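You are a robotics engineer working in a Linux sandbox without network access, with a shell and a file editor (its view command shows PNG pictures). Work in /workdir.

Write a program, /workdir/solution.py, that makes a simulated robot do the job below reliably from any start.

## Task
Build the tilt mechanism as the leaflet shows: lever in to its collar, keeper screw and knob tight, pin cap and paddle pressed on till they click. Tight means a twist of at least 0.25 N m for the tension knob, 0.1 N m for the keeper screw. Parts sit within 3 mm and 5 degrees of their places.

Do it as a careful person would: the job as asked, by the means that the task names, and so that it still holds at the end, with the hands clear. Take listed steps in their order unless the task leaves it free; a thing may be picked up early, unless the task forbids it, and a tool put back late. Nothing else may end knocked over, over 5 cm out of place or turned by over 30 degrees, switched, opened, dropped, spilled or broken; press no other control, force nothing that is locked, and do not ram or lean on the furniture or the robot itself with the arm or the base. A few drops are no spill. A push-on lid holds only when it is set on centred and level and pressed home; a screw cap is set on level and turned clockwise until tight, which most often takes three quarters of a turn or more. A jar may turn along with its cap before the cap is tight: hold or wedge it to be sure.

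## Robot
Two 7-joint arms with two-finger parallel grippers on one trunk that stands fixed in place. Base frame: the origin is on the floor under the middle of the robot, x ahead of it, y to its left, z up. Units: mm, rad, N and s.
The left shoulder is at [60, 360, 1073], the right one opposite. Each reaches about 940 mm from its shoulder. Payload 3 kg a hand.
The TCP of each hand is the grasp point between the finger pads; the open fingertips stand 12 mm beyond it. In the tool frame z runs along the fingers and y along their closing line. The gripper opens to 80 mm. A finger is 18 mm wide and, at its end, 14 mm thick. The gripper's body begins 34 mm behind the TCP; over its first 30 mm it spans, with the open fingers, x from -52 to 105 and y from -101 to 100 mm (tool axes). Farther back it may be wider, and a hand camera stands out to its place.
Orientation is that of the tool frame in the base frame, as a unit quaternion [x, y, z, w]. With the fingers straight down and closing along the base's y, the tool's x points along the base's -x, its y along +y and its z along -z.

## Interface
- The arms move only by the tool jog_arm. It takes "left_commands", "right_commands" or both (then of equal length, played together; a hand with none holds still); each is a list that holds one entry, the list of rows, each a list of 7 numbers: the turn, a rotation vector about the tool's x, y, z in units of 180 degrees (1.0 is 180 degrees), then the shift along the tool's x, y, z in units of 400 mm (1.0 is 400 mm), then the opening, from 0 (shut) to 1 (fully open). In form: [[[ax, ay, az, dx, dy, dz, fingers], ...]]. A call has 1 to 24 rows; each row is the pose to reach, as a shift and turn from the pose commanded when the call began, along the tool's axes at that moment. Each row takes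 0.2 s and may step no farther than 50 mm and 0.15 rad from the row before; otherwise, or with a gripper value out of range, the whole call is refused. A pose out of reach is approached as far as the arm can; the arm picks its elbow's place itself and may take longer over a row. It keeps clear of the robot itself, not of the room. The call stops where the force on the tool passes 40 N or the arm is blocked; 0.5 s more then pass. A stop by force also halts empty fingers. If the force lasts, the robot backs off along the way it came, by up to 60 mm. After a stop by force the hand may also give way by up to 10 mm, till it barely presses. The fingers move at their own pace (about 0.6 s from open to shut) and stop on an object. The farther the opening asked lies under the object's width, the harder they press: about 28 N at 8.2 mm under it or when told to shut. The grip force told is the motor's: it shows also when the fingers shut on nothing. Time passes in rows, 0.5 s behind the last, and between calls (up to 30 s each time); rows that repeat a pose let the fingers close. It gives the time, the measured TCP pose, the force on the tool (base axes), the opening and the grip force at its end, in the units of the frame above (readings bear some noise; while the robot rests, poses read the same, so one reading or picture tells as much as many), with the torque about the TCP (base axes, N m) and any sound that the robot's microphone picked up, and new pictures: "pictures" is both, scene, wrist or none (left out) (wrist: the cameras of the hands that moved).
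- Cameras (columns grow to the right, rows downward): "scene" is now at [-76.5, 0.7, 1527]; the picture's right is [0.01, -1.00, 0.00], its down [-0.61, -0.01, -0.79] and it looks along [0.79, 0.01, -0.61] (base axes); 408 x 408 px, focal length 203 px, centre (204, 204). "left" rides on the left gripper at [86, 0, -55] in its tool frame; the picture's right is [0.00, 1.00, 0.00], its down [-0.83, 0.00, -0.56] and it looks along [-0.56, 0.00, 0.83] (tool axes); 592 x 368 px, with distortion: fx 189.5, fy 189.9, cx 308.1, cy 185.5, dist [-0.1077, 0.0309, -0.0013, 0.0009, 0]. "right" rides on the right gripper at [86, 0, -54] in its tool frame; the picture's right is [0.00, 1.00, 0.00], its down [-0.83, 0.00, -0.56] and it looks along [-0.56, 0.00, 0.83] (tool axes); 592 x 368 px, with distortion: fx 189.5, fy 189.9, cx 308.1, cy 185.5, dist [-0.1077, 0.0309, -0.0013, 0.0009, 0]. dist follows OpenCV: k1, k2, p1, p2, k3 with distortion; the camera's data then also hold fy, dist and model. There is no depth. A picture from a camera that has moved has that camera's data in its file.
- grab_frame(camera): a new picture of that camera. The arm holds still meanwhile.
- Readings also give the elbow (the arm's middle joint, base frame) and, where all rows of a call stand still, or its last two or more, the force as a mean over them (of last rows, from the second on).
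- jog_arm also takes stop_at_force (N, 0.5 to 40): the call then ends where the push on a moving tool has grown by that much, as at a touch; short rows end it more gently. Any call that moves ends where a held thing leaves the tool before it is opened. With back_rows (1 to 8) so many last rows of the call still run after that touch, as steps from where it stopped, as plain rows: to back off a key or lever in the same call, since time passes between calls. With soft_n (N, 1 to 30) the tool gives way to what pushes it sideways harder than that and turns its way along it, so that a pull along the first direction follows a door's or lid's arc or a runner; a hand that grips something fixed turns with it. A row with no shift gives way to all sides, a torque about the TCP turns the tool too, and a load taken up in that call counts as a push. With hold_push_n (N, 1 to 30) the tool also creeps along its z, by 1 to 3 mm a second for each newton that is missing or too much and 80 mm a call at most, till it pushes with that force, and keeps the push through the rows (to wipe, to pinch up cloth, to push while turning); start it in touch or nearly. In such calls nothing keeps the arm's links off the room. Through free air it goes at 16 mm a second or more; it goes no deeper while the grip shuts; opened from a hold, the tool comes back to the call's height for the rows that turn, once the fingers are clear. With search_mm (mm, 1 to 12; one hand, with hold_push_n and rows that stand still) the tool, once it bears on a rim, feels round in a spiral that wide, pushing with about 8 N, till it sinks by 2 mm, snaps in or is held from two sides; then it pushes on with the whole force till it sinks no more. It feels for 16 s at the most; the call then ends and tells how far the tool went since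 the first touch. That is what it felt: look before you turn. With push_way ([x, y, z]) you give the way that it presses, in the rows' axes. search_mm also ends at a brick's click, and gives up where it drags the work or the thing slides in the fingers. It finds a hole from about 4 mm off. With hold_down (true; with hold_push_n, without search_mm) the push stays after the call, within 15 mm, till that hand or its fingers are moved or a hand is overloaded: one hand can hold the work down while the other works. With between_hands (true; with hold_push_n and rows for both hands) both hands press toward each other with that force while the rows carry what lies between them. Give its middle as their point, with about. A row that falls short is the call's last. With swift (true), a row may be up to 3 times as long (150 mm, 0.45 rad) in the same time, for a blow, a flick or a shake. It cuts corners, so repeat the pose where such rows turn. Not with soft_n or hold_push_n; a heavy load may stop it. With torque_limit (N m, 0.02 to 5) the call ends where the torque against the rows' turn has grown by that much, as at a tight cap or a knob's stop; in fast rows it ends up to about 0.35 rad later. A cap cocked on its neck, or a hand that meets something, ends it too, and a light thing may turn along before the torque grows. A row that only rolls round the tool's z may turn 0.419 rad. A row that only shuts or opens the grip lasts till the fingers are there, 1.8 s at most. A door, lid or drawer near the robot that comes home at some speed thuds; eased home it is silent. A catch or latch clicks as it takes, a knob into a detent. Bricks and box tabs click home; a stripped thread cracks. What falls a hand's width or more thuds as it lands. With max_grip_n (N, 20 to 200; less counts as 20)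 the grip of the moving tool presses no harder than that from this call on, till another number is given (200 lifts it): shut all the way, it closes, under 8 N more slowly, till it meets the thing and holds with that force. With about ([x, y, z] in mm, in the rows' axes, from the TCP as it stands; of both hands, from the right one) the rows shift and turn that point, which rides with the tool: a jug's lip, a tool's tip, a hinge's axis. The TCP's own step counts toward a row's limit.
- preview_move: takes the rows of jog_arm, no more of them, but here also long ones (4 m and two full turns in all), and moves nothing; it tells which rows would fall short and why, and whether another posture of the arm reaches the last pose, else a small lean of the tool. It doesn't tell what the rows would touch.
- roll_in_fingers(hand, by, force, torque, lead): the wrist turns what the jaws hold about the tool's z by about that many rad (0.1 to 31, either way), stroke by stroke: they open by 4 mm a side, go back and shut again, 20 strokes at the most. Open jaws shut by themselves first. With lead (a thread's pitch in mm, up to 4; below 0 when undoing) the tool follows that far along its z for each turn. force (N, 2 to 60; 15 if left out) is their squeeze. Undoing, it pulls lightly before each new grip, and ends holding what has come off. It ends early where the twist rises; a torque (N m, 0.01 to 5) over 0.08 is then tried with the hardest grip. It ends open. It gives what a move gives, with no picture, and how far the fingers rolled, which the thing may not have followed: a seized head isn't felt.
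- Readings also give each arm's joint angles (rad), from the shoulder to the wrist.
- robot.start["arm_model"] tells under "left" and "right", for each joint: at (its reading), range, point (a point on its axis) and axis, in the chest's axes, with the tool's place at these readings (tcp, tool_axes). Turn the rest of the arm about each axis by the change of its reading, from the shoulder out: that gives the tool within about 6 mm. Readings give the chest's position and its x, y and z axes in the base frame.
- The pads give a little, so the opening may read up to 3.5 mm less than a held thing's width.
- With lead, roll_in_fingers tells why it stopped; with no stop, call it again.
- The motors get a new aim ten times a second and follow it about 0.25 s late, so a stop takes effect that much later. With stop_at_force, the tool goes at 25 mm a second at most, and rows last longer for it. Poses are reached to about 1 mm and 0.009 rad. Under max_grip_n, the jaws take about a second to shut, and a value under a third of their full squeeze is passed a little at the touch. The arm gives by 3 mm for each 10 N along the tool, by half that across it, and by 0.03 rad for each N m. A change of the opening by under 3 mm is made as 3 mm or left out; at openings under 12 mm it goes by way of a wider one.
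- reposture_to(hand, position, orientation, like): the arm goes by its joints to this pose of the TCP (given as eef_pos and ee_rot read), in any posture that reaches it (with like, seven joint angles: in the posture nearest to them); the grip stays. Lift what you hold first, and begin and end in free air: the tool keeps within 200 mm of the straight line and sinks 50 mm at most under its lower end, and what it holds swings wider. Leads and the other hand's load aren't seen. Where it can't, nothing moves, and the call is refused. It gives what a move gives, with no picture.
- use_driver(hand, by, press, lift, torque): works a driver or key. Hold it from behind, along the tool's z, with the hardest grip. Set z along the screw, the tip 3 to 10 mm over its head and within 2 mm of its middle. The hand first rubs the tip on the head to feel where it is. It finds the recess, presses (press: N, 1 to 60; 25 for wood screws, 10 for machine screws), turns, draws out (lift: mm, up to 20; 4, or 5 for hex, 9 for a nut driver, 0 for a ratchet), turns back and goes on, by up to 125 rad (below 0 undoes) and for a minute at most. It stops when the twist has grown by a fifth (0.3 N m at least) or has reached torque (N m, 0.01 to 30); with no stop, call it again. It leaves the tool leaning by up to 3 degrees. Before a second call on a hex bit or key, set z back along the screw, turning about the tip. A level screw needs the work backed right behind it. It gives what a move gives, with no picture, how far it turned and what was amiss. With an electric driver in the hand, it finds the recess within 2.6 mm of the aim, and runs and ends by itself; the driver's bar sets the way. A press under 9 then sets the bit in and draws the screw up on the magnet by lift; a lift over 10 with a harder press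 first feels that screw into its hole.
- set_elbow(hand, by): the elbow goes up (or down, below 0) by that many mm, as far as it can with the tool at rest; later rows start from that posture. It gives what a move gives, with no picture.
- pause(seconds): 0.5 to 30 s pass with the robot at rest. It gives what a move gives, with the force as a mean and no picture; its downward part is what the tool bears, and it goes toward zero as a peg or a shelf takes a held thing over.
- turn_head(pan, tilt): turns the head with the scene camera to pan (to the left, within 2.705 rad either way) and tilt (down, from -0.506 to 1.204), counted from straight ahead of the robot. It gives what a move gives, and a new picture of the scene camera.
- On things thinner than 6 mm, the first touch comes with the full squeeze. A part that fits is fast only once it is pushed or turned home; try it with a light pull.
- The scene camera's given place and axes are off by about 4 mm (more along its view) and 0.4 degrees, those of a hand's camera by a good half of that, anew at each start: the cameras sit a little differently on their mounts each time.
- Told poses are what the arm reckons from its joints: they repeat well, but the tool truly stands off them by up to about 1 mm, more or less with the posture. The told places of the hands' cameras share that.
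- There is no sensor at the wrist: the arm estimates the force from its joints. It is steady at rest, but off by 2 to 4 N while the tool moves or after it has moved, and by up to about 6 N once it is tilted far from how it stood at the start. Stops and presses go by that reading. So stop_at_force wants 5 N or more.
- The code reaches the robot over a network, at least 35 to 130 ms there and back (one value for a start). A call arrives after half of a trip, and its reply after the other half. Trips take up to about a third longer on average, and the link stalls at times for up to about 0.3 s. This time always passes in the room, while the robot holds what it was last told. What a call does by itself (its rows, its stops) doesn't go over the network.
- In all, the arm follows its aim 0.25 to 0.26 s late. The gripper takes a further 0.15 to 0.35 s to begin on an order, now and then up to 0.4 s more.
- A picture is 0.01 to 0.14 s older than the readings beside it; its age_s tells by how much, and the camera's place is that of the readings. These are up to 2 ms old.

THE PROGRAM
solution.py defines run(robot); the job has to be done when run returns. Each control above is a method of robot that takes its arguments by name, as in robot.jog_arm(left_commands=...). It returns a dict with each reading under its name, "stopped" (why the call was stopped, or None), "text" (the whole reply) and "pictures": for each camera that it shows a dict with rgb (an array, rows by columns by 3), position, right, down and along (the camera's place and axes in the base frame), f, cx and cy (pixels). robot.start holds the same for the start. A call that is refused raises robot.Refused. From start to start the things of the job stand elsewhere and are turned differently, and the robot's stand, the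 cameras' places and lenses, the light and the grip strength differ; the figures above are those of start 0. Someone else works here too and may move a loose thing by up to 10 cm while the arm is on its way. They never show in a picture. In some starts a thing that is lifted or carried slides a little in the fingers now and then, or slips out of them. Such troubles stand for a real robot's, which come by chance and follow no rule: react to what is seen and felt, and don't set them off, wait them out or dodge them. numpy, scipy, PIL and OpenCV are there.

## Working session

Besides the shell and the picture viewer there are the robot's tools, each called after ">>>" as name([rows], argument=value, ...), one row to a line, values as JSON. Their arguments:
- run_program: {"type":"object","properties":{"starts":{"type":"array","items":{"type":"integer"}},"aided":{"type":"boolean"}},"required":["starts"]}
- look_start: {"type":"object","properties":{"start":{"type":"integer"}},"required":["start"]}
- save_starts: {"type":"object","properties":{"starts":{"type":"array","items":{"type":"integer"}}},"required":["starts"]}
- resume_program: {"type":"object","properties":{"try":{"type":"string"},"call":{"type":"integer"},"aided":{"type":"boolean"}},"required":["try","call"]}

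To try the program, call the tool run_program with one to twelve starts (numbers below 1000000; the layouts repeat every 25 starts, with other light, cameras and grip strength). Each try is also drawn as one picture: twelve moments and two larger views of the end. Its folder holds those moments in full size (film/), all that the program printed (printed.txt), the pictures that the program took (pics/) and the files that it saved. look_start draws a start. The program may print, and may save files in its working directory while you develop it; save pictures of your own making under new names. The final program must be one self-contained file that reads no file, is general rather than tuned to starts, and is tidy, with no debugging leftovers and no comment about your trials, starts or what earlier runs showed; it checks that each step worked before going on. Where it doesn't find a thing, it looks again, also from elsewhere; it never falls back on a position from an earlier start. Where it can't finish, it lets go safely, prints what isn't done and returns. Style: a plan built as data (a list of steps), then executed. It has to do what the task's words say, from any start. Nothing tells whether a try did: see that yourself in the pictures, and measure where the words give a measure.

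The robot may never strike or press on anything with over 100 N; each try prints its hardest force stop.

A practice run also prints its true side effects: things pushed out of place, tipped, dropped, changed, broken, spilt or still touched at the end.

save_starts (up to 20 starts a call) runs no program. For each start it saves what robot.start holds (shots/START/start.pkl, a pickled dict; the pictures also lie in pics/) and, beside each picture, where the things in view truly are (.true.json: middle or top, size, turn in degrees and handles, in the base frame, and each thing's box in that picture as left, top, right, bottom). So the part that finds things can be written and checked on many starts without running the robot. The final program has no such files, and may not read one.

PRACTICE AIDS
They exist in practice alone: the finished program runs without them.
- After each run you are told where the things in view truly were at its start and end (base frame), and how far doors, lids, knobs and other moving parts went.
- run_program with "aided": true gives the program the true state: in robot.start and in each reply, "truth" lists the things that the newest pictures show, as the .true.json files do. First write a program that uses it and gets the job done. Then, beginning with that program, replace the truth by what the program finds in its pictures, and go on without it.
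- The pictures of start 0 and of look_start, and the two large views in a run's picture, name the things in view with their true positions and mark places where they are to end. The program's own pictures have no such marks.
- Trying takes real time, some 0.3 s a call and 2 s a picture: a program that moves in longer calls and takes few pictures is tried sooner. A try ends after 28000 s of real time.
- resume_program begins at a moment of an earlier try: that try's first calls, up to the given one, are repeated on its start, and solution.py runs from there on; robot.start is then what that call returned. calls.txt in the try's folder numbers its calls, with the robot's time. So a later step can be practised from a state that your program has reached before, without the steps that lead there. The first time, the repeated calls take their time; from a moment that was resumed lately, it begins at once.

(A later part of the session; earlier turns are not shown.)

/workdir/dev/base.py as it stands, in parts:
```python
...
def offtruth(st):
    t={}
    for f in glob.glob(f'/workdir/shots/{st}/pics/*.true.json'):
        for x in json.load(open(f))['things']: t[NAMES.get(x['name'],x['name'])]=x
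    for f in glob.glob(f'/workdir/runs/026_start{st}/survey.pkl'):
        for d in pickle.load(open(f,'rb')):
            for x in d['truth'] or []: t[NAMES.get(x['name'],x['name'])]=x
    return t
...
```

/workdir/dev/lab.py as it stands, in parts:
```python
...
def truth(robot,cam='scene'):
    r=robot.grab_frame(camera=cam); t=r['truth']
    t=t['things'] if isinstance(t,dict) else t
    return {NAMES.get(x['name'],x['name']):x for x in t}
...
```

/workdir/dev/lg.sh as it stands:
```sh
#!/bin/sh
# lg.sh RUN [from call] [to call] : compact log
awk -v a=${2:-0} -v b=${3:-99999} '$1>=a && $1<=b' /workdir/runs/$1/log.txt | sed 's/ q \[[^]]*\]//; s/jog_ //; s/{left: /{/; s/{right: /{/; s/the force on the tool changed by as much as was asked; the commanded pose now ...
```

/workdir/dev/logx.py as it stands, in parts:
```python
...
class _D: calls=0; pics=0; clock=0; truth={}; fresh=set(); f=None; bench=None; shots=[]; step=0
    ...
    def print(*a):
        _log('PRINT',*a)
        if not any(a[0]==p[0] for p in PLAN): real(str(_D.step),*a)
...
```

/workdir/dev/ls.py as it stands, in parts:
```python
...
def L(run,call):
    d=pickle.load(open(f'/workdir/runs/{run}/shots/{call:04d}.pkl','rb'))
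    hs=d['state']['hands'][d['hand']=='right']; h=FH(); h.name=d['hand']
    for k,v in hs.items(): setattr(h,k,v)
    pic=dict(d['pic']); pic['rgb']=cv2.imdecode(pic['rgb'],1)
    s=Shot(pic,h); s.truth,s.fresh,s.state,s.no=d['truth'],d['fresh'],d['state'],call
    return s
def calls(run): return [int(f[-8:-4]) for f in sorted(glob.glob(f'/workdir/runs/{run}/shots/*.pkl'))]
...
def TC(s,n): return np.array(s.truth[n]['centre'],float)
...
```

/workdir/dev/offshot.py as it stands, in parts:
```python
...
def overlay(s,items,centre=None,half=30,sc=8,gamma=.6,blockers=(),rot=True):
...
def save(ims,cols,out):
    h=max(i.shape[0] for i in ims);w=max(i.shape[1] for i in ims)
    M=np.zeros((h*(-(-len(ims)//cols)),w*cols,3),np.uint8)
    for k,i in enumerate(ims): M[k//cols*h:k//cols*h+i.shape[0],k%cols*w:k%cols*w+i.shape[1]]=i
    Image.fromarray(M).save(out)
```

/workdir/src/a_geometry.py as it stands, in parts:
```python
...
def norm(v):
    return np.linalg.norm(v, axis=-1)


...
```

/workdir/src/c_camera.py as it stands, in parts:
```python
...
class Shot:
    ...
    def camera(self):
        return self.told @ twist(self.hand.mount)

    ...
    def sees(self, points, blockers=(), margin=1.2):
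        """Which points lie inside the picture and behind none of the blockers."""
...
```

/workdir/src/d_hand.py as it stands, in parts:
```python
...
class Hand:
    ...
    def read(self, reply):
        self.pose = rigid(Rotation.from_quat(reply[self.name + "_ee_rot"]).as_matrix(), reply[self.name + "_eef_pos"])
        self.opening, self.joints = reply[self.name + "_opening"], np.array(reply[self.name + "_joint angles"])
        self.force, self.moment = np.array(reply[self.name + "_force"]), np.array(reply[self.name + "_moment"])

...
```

View /workdir/tmp/k.png

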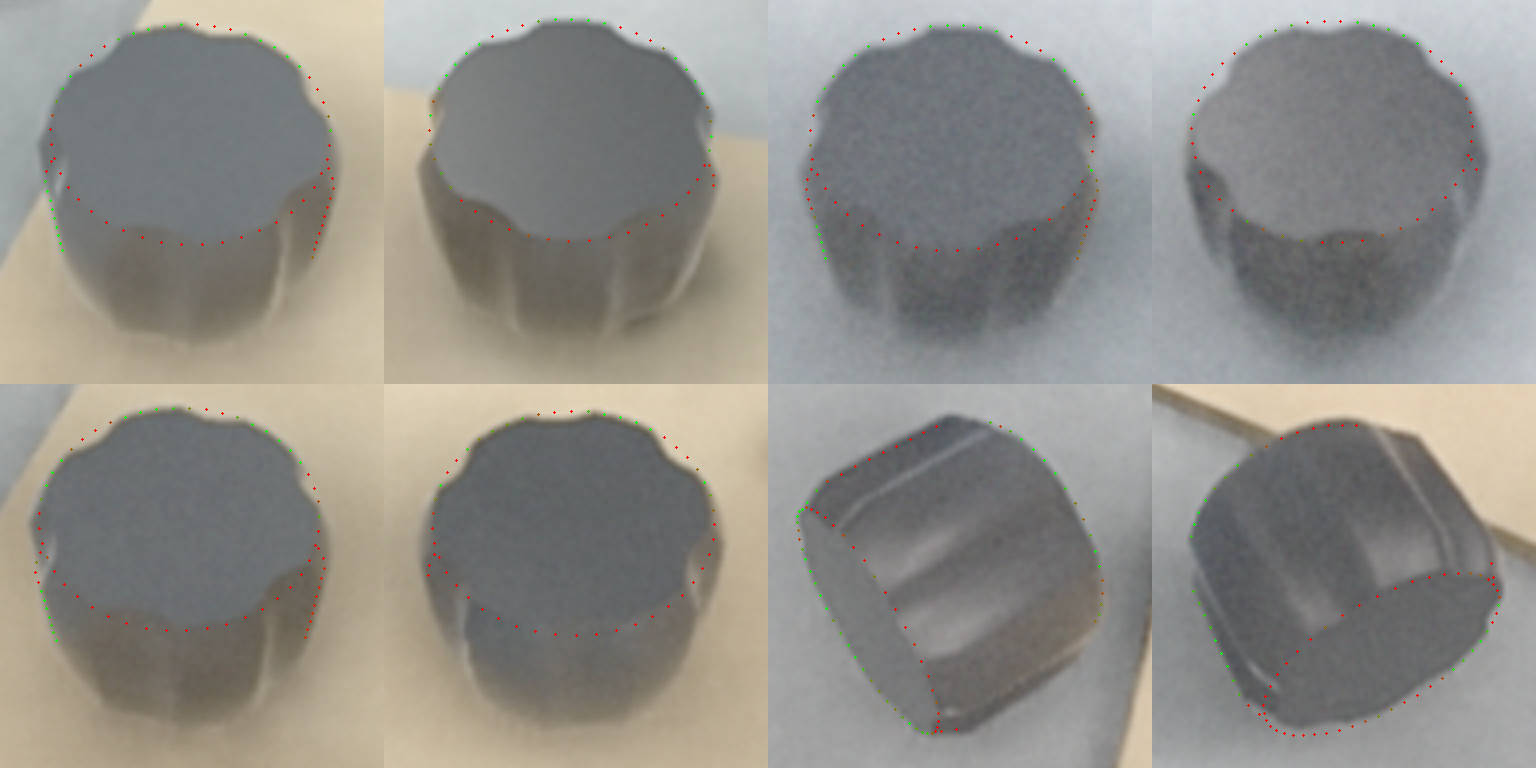

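```bash
cd /workdir; export OMP_NUM_THREADS=1; grep -h "screw " runs/028_start6/log.txt | grep "EXAM\|CONFIRM\|SEARCH" | cut -c1-150 | head -12; for s in 19 1 2 3 11; do grep -h "SEARCH screw \|EXAM screw " runs/028_start$s/log.txt | cut -c1-130 | head -4; done; cat > /tmp/s2.py <<'EOF'
exec(open('dev/ls.py').read())
run='028_start6'; cs=[c for c in calls(run) if 489<=c<=552]; ims=[]
for c in cs:
    s=L(run,c); t=TC(s,'screw'); d=norm(s.camera[:3,3]-t)
    if d<190 and s.sees(t[None])[0] and len(ims)<8:
        print(c,int(d),end='; '); ims.append(overlay(s,[],t,half=24,sc=8,gamma=.8))
print(s.truth['screw']); save(ims,4,'tmp/k.png')
EOF
python3 /tmp/s2.py
```

```text
  20   17.6   SEARCH screw 0.27 err[0.2, -1.3, 2.1] tilt 76 | 0.23 err[-35.5, -181.9, 0.2] tilt 76 | 0.22 err[-34.7, 403.5, 0.2] tilt 76 cpu 1.6
 492 1093.1   EXAM screw sup 0.23 n 153 err[1.1, -1.4, 7.8] tilt 76
 492 1093.1   SEARCH screw 0.19 err[3.7, 2.1, -1.3] tilt 76 | 0.06 err[-29.2, -17.5, 3.8] tilt 76 | 0.01 err[-25.3, 24.0, 3.8] tilt 76 cpu 0.7
 492 1093.1   CONFIRM screw False  z 
 496 1099.0   SEARCH screw 0.39 err[1.3, -2.9, 4.1] tilt 76 | 0.17 err[-36.6, -32.2, 0.1] tilt 76 | 0.12 err[-35.7, -54.6, 0.2] tilt 76 cpu 0.7
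 503 1109.6   EXAM screw sup 0.13 n 147 err[0.4, -2.5, 7.1] tilt 76
 503 1109.6   SEARCH screw 0.19 err[1.1, -5.2, 0.5] tilt 76 | 0.01 err[-27.6, -5.3, 3.8] tilt 76 | 0.01 err[-27.4, 23.9, 3.8] tilt 76 cpu 0.8
 503 1109.6   CONFIRM screw False  z 
 507 1118.0   SEARCH screw 0.28 err[-4.3, -3.3, 3.8] tilt 76 | 0.11 err[-35.3, -0.8, 0.2] tilt 76 | 0.09 err[-32.3, -36.2, 3.8] tilt 76 cpu 0.6
 512 1127.3   EXAM screw sup 0.09 n 131 err[-4.3, -3.0, 3.8] tilt 76
 512 1127.3   SEARCH screw 0.23 err[6.9, -1.8, 0.5] tilt 76 | 0.05 err[6.3, -30.3, 3.0] tilt 76 | 0.02 err[-30.5, 19.9, 3.8] tilt 76 cpu 0.7
 512 1127.3   CONFIRM screw False  z 
  20   20.1   SEARCH screw 0.52 err[0.1, -0.0, 0.5] tilt 76 | 0.24 err[-258.4, 71.4, -5.2] tilt 76 | 0.22 err[-255.6, 719.5, -5.2]
  20   17.4   SEARCH screw 0.56 err[-0.4, -0.3, 0.3] tilt 76 | 0.26 err[-124.5, 378.5, -5.2] tilt 76 | 0.25 err[-124.2, 287.6, -5.
 382  865.8   EXAM screw sup 0.40 n 149 err[-0.3, -0.5, 0.5] tilt 76
 382  865.8   SEARCH screw 0.29 err[-2.7, -5.4, 3.9] tilt 76 | 0.00 err[19.6, 27.9, 3.8] tilt 76 | 0.00 err[-29.8, 12.8, 3.8] tilt
  20   17.9   SEARCH screw 0.47 err[-0.5, -0.2, 0.2] tilt 75 | 0.35 err[234.8, 91.5, 0.2] tilt 75 | 0.27 err[114.6, 351.4, 0.2] ti
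  20   16.6   SEARCH screw 0.22 err[-6.4, -2.4, 3.7] tilt 76 | 0.22 err[-11.1, -317.0, 0.2] tilt 76 | 0.21 err[-10.7, -257.0, 0.2]
  20   19.7   SEARCH screw 0.57 err[-0.8, -1.2, -0.7] tilt 75 | 0.24 err[-164.6, 54.2, -5.2] tilt 75 | 0.22 err[-162.0, 575.2, -5.
  84  150.5   SEARCH screw 0.58 err[-1.9, -2.8, 1.0] tilt 76 | 0.22 err[-151.4, 371.7, -5.2] tilt 76 | 0.14 err[-158.2, 507.5, -8.
489 130; 492 132; 500 133; 503 132; 505 180; 510 136; 512 135; 514 175; {'name': 'keeper screw', 'centre': [577.0, -279.0, 744.0], 'size': [11.0, 11.0, 16.0], 'yaw': 148.0, 'tilt': 76, 'foot_top_z': [736.0, 753.0]}
```

View /workdir/tmp/k.png

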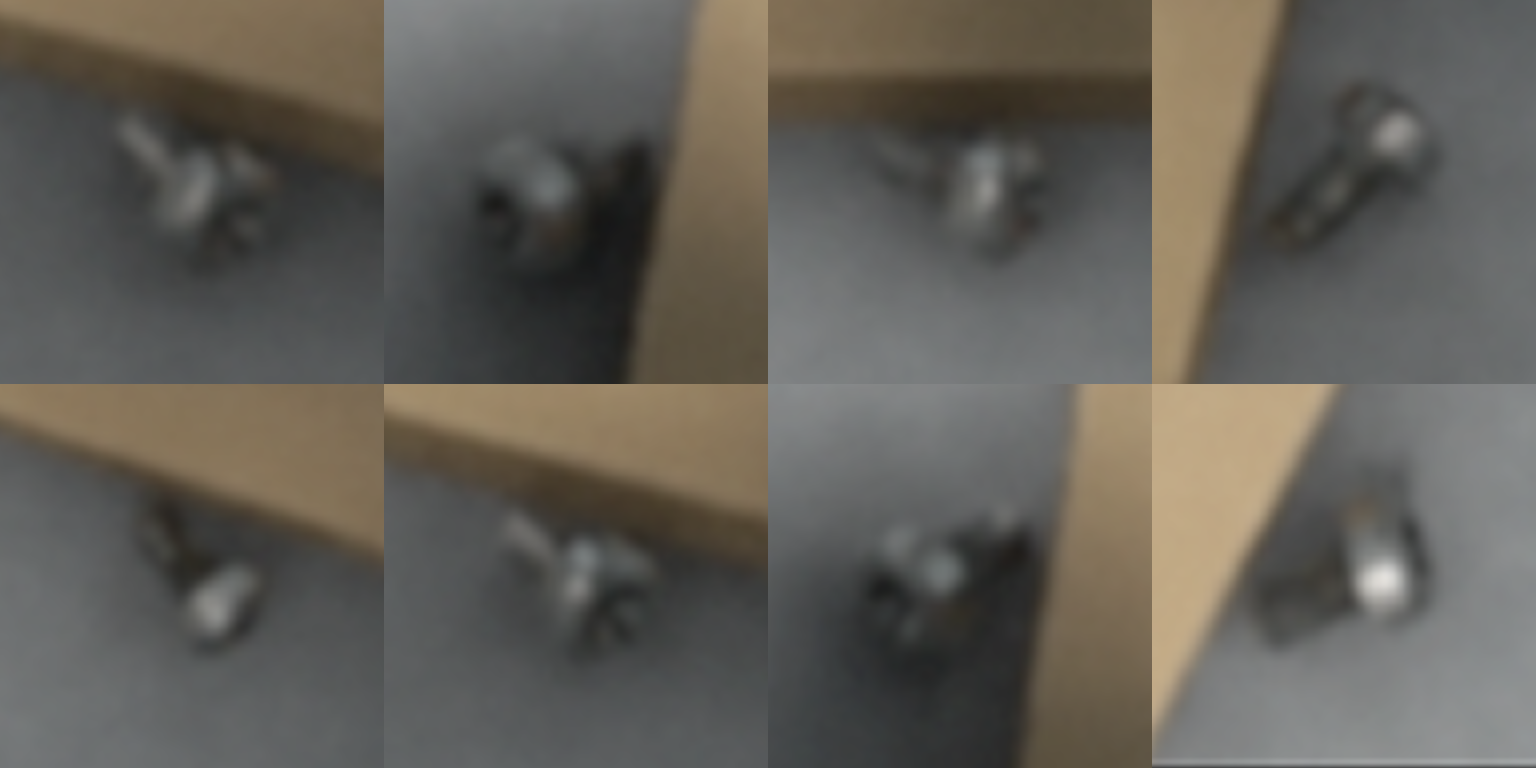

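```bash
cd /workdir; W=200 sh dev/lg.sh 028_start11 20 100 | grep -v "SEARCH\|LOOK" | grep -i "draw\|STEP\|TROUBLE\|PICK\|CONFIRM" | cut -c1-210; export OMP_NUM_THREADS=1; python3 - <<'EOF'
exec(open('dev/base.py').read())
for st in range(20):
    t=offtruth(st); b=t['pin']['centre'][:2]+np.array([134,-321]); p=t['plate']
    print(st,'board',b,'plate rel',np.array(p['centre'][:2])-b,'yaw',p['yaw']+90,end=' | ' if st%2==0 else '\n')
EOF
```

```text
 20 19.7 ==== STEP 1 bring_plate cpu 12
 25 40.6 CONFIRM stop True err[1.1,0.1,0.0] tilt 0 z [0,0,1.0]
 25 40.6 PICK stop left grip 0 cost -0.5 to [649.6,519.7,740.0]
26 46.3 l {3} p [706.0,21.1,813.3] z [0,0,-1.0] F [0.5,1.2,-0.6] op 33.7 pick>travel>fingers
27 48.7 l {9} p [704.0,32.1,813.9] z [0,0,-1.0] F [0.6,2.1,0.5] op 33.7 pick>travel>follow
 28 48.7 FIT pick stop shots [28] sup 0.66 n 73 moved [-0.3,0,-0.0] turned [0,0,-0.0] err[0.8,0.1,-0.0] tilt 0
29 51.3 l {9,saf: 6} p [703.9,32.1,772.0] z [0,0,-1.0] F [1.1,1.1,1.0] op 33.7 pick>pick>feel
30 52.8 l {5,saf: 6} p [703.6,32.0,763.9] z [0,0,-1.0] F [-0.2,2.2,1.0] op 33.7 pick>pick>feel
31 54.4 l {3} p [703.6,32.0,764.0] z [0,0,-1.0] F [-0.1,2.1,1.0] op 20.7 pick>pick>fingers
32 56.0 l {5} p [704.2,32.2,789.1] z [0,0,-1.0] F [0.8,1.4,-0.2] op 20.7 fetch>pick>pick
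 43 80.1 CONFIRM housing True err[0.6,-0.2,0.6] dyaw 0.3 tilt 0 z [0,0,1.0]
 43 80.1 PICK housing left grip 0 cost -1.0 to [689.7,279.6,749.0]
44 89.2 l {3} p [638.2,173.1,892.7] z [0,-0.01,-1.0] F [0.5,1.6,0.4] op 51.0 pick>travel>fingers
45 90.8 l {5} p [622.0,192.9,864.6] z [0,0,-1.0] F [1.1,2.3,1.1] op 51.0 pick>travel>follow
 46 90.8 FIT pick housing shots [46] sup 0.42 n 345 moved [-0.1,-0.4,0.0] turned [0,0,-0.0] err[0.5,-0.5,0.6] dyaw 0.3 tilt 0
47 93.4 l {9,saf: 6} p [621.6,192.7,823.4] z [0,0,-1.0] F [1.6,1.7,0.4] op 51.0 pick>pick>feel
48 95.0 l {5,saf: 6} p [621.6,192.8,815.4] z [0,0,-1.0] F [0.8,3.3,0.8] op 51.0 pick>pick>feel
49 96.5 l {3} p [621.4,192.7,815.4] z [0,0,-1.0] F [-0.4,2.7,4.4] op 39.1 pick>pick>fingers
50 98.2 l {5} p [621.6,193.3,839.8] z [0,0,-1.0] F [-0.7,0.5,-4.2] op 39.1 fetch>pick>pick
57 111.5 l {3} p [688.7,315.0,860.0] z [0,0,-1.0] F [-0.1,1.8,-0.2] op 0.0 draw_plate>travel>fingers
58 115.0 l {14} p [847.1,22.2,857.5] z [0.37,-0.03,-0.93] F [-0.2,1.9,-0.2] op 0.0 draw_plate>travel>follow
59 116.2 l {1,saf: 12} p [846.4,22.8,840.4] z [0.37,-0.03,-0.93] F [-0.5,0.3,-1.6] op 0.0 draw_plate>travel>follow
 60 118.8 l {10,saf: 6} p [846.7,22.1,801.2] z [0.37,-0.03,-0.93] F [0.4,1.1,-1.5] op 0.0 bring_plate>draw_plate>feel
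 61 122.6 l {16,saf: 30} p [774.3,29.7,818.1] z [0.38,-0.03,-0.93] F [9.8,1.9,0.1] op 0.0 bring_plate>draw_plate>feel
 62 125.4 l {11,saf: 15} p [771.1,28.8,854.9] z [0.37,-0.03,-0.93] F [-0.8,1.7,-1.4] op 0.0 bring_plate>draw_plate>feel
 88 167.3 CONFIRM plate True err[0.5,-0.9,0.0] dyaw -0.3 tilt 0 z [0,0,1.0]
 88 167.3 PICK plate left grip 2 cost 0.8 to [689.8,54.7,749.0]
89 168.7 l {3} p [726.9,-3.4,920.1] z [0.18,0.07,-0.98] F [0.8,2.2,0.0] op 79.9 pick>travel>fingers
90 172.8 l {17} p [795.2,28.2,853.6] z [-0.01,-0.2,-0.98] F [-0.3,-0.1,0.7] op 79.9 pick>travel>follow
 91 172.8 FIT pick plate shots [91] sup 0.35 n 678 moved [0.4,0.7,0.1] turned [0,0,-0.2] err[0.8,-0.2,0.1] dyaw -0.5 tilt 0
92 175.3 l {9,saf: 6} p [796.2,29.1,811.8] z [-0.01,-0.2,-0.98] F [-0.3,1.2,-1.1] op 79.9 pick>pick>feel
93 176.7 l {4,saf: 6} p [796.3,28.7,804.5] z [-0.01,-0.2,-0.98] F [-1.7,1.0,0.8] op 79.9 pick>pick>feel
94 178.3 l {3} p [795.3,28.9,803.9] z [-0.01,-0.2,-0.98] F [0.6,-0.6,-0.5] op 66.0 pick>pick>fingers
95 180.6 l {5} p [796.3,28.4,829.3] z [-0.01,-0.21,-0.98] F [-2.5,1.4,-18.7] op 66.0 fetch>pick>pick
0 board [760.   0.] plate rel [30. 40.] yaw 0.0 | 1 board [762. 119.] plate rel [25. 37.] yaw -1.0
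2 board [764.  98.] plate rel [34. 43.] yaw 1.0 | 3 board [768.   6.] plate rel [10. 55.] yaw 176.0
4 board [761. 100.] plate rel [36. 43.] yaw 1.0 | 5 board [770.  -6.] plate rel [31. 62.] yaw 180.0
6 board [760.  50.] plate rel [30. 40.] yaw 0.0 | 7 board [760.   0.] plate rel [30. 40.] yaw 0.0
8 board [760. 100.] plate rel [62. 28.] yaw -1.0 | 9 board [760.  50.] plate rel [30. 40.] yaw 0.0
10 board [760.   0.] plate rel [78. 19.] yaw -80.0 | 11 board [760.   0.] plate rel [95. 19.] yaw 266.0
12 board [760.  50.] plate rel [30. 40.] yaw 0.0 | 13 board [759.   0.] plate rel [32. 23.] yaw 95.0
14 board [760.   0.] plate rel [30. 40.] yaw 0.0 | 15 board [767.  10.] plate rel [26. 38.] yaw -1.0
16 board [767.  12.] plate rel [25. 36.] yaw -1.0 | 17 board [767.  -9.] plate rel [-56.  40.] yaw 171.0
18 board [760.   0.] plate rel [30. 40.] yaw 0.0 | 19 board [760. 100.] plate rel [30. 40.] yaw 0.0
```

```bash
cd /workdir; W=190 sh dev/lg.sh 028_start6 285 312 | grep -v "SEARCH\|LOOK\|EXAM"; export OMP_NUM_THREADS=1; cat > /tmp/e.py <<'EOF'
exec(open('dev/ls.py').read())
run='028_start6'; ims=[]
for c in (283,285,288,294,302,310):
    s=L(run,c); t=TC(s,'knob'); ims.append(overlay(s,[],t,half=90,sc=2.6,gamma=.6))
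save(ims,3,'tmp/k.png')
EOF
python3 /tmp/e.py
```

```text
 285 560.2 CONFIRM knob True err[-0.5,-0.2,0.2] tilt 22 z [-0.02,0.4,0.92]
 285 560.2 PICK knob left grip 0 cost -0.9 to [660.8,589.7,740.0]
286 562.8 l {3} p [663.9,515.7,835.6] z [0,0,-1.0] F [0.3,-0.4,-0.4] op 64.1 pick>travel>fingers
287 567.0 l {18} p [661.1,520.7,825.4] z [0.02,-0.4,-0.92] F [-0.5,-0.5,0.5] op 64.1 pick>travel>follow
 288 567.0 FIT pick knob shots [288] sup 0.33 n 66 moved [-1.0,0.4,0.0] turned [0,0,0.0] err[-1.5,0.2,0.2] tilt 22
289 570.1 l {10,saf: 6} p [660.3,522.2,784.9] z [0.02,-0.4,-0.92] F [1.0,-0.3,2.4] op 64.3 STOP:row 10: TOUCH pick>pick>feel
290 571.3 l {5,saf: 6} p [660.5,522.4,784.9] z [0.02,-0.4,-0.92] F [0.4,-0.5,2.5] op 64.1 STOP:row 3: TOUCH pick>pick>feel
291 573.9 l {10,saf: 12} p [660,522.1,834.7] z [0.02,-0.4,-0.92] F [-1.0,-0.3,-0.5] op 64.1 pick>pick>feel
291 573.9 TROUBLE the left hand did not get hold of the knob fetch>pick>pick
 291 573.9 PRINT trouble: the left hand did not get hold of the knob
292 578.6 l {16} p [641.0,105.2,931.8] z [0,0,-1.0] F [0.7,-0.2,1.6] op 64.1 view>travel>follow
293 581.0 l {3} p [641.0,105.2,931.8] z [0,0,-1.0] F [0.8,-0.2,1.5] op 79.9 view>travel>fingers
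 294 581.0 FIT fit_plate plate shots [294] sup 0.68 n 690 moved [0.5,-0.4,-0.7] turned [0,0,-0.1] err[-0.2,-0.4,-0.7] dyaw -0.7 tilt 0
295 585.0 l {15} p [662.4,519.3,850.0] z [0,0,-1.0] F [1.6,-2.5,1.6] op 79.9 view>travel>follow
296 586.2 l {1,saf: 12} p [662.6,518.9,836.2] z [0,0,-1.0] F [-1.8,-0.7,3.1] op 79.9 view>travel>follow
298 589.3 l {11} p [662.0,515.5,835.7] z [0,0,-1.0] F [0.6,-1.1,1.6] op 79.9 view>travel>follow
 299 589.3 CONFIRM knob True err[0.4,0.3,0.4] tilt 32 z [0.05,0.47,0.88]
 299 589.3 PICK knob left grip 0 cost -0.9 to [670.8,589.7,740.0]
300 591.9 l {3} p [662.0,515.3,835.8] z [0,0,-1.0] F [0.7,-1.4,1.6] op 64.1 pick>travel>fingers
301 596.1 l {17} p [675.5,515.0,826.6] z [-0.06,-0.47,-0.88] F [-0.8,-1.5,0.1] op 64.1 pick>travel>follow
 302 596.1 FIT pick knob shots [302] sup 0.39 n 64 moved [-0.8,0,-0.0] turned [0,0,0.2] err[-0.4,0.2,0.4] tilt 32
303 598.6 l {9,saf: 6} p [675.5,514.6,785.1] z [-0.06,-0.47,-0.88] F [0.4,-0.6,3.1] op 64.1 pick>pick>feel
304 600.2 l {5,saf: 6} p [675.6,514.9,777.6] z [-0.06,-0.47,-0.88] F [0.1,-0.3,2.5] op 64.1 pick>pick>feel
305 602.3 l {3} p [676.2,515.7,780.5] z [-0.05,-0.47,-0.88] F [1.0,-1.9,6.8] op 41.0 pick>pick>fingers
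306 604.7 l {3} p [676.3,516.1,781.8] z [-0.05,-0.47,-0.88] F [-0.2,-1.2,0.7] op 64.1 pick>pick>fingers
307 607.3 l {10,saf: 12} p [674.9,515.3,827.1] z [-0.05,-0.47,-0.88] F [0.4,0.7,-3.7] op 64.1 pick>pick>feel
307 607.3 TROUBLE the left hand did not get hold of the knob fetch>pick>pick
 307 607.3 PRINT trouble: the left hand did not get hold of the knob
308 611.4 l {16} p [641.4,105.5,932.9] z [0,0.01,-1.0] F [0.5,-0.2,1.3] op 64.1 view>travel>follow
309 612.9 l {3} p [641.7,105.5,932.1] z [0,0,-1.0] F [-0.1,-2.3,2.6] op 79.9 view>travel>fingers
 310 612.9 FIT fit_plate plate shots [310] sup 0.69 n 681 moved [0.3,0.1,-0.5] turned [0,0,0.0] err[0.1,-0.3,-0.5] dyaw -0.7 tilt 0
311 616.6 l {14} p [677.0,511.9,849.7] z [0,0,-1.0] F [0,-0.9,1.2] op 79.9 view>travel>follow
312 617.7 l {1,saf: 12} p [677.3,512.1,838.2] z [0,0,-1.0] F [0.3,-0.8,1.4] op 79.9 view>travel>follow
```

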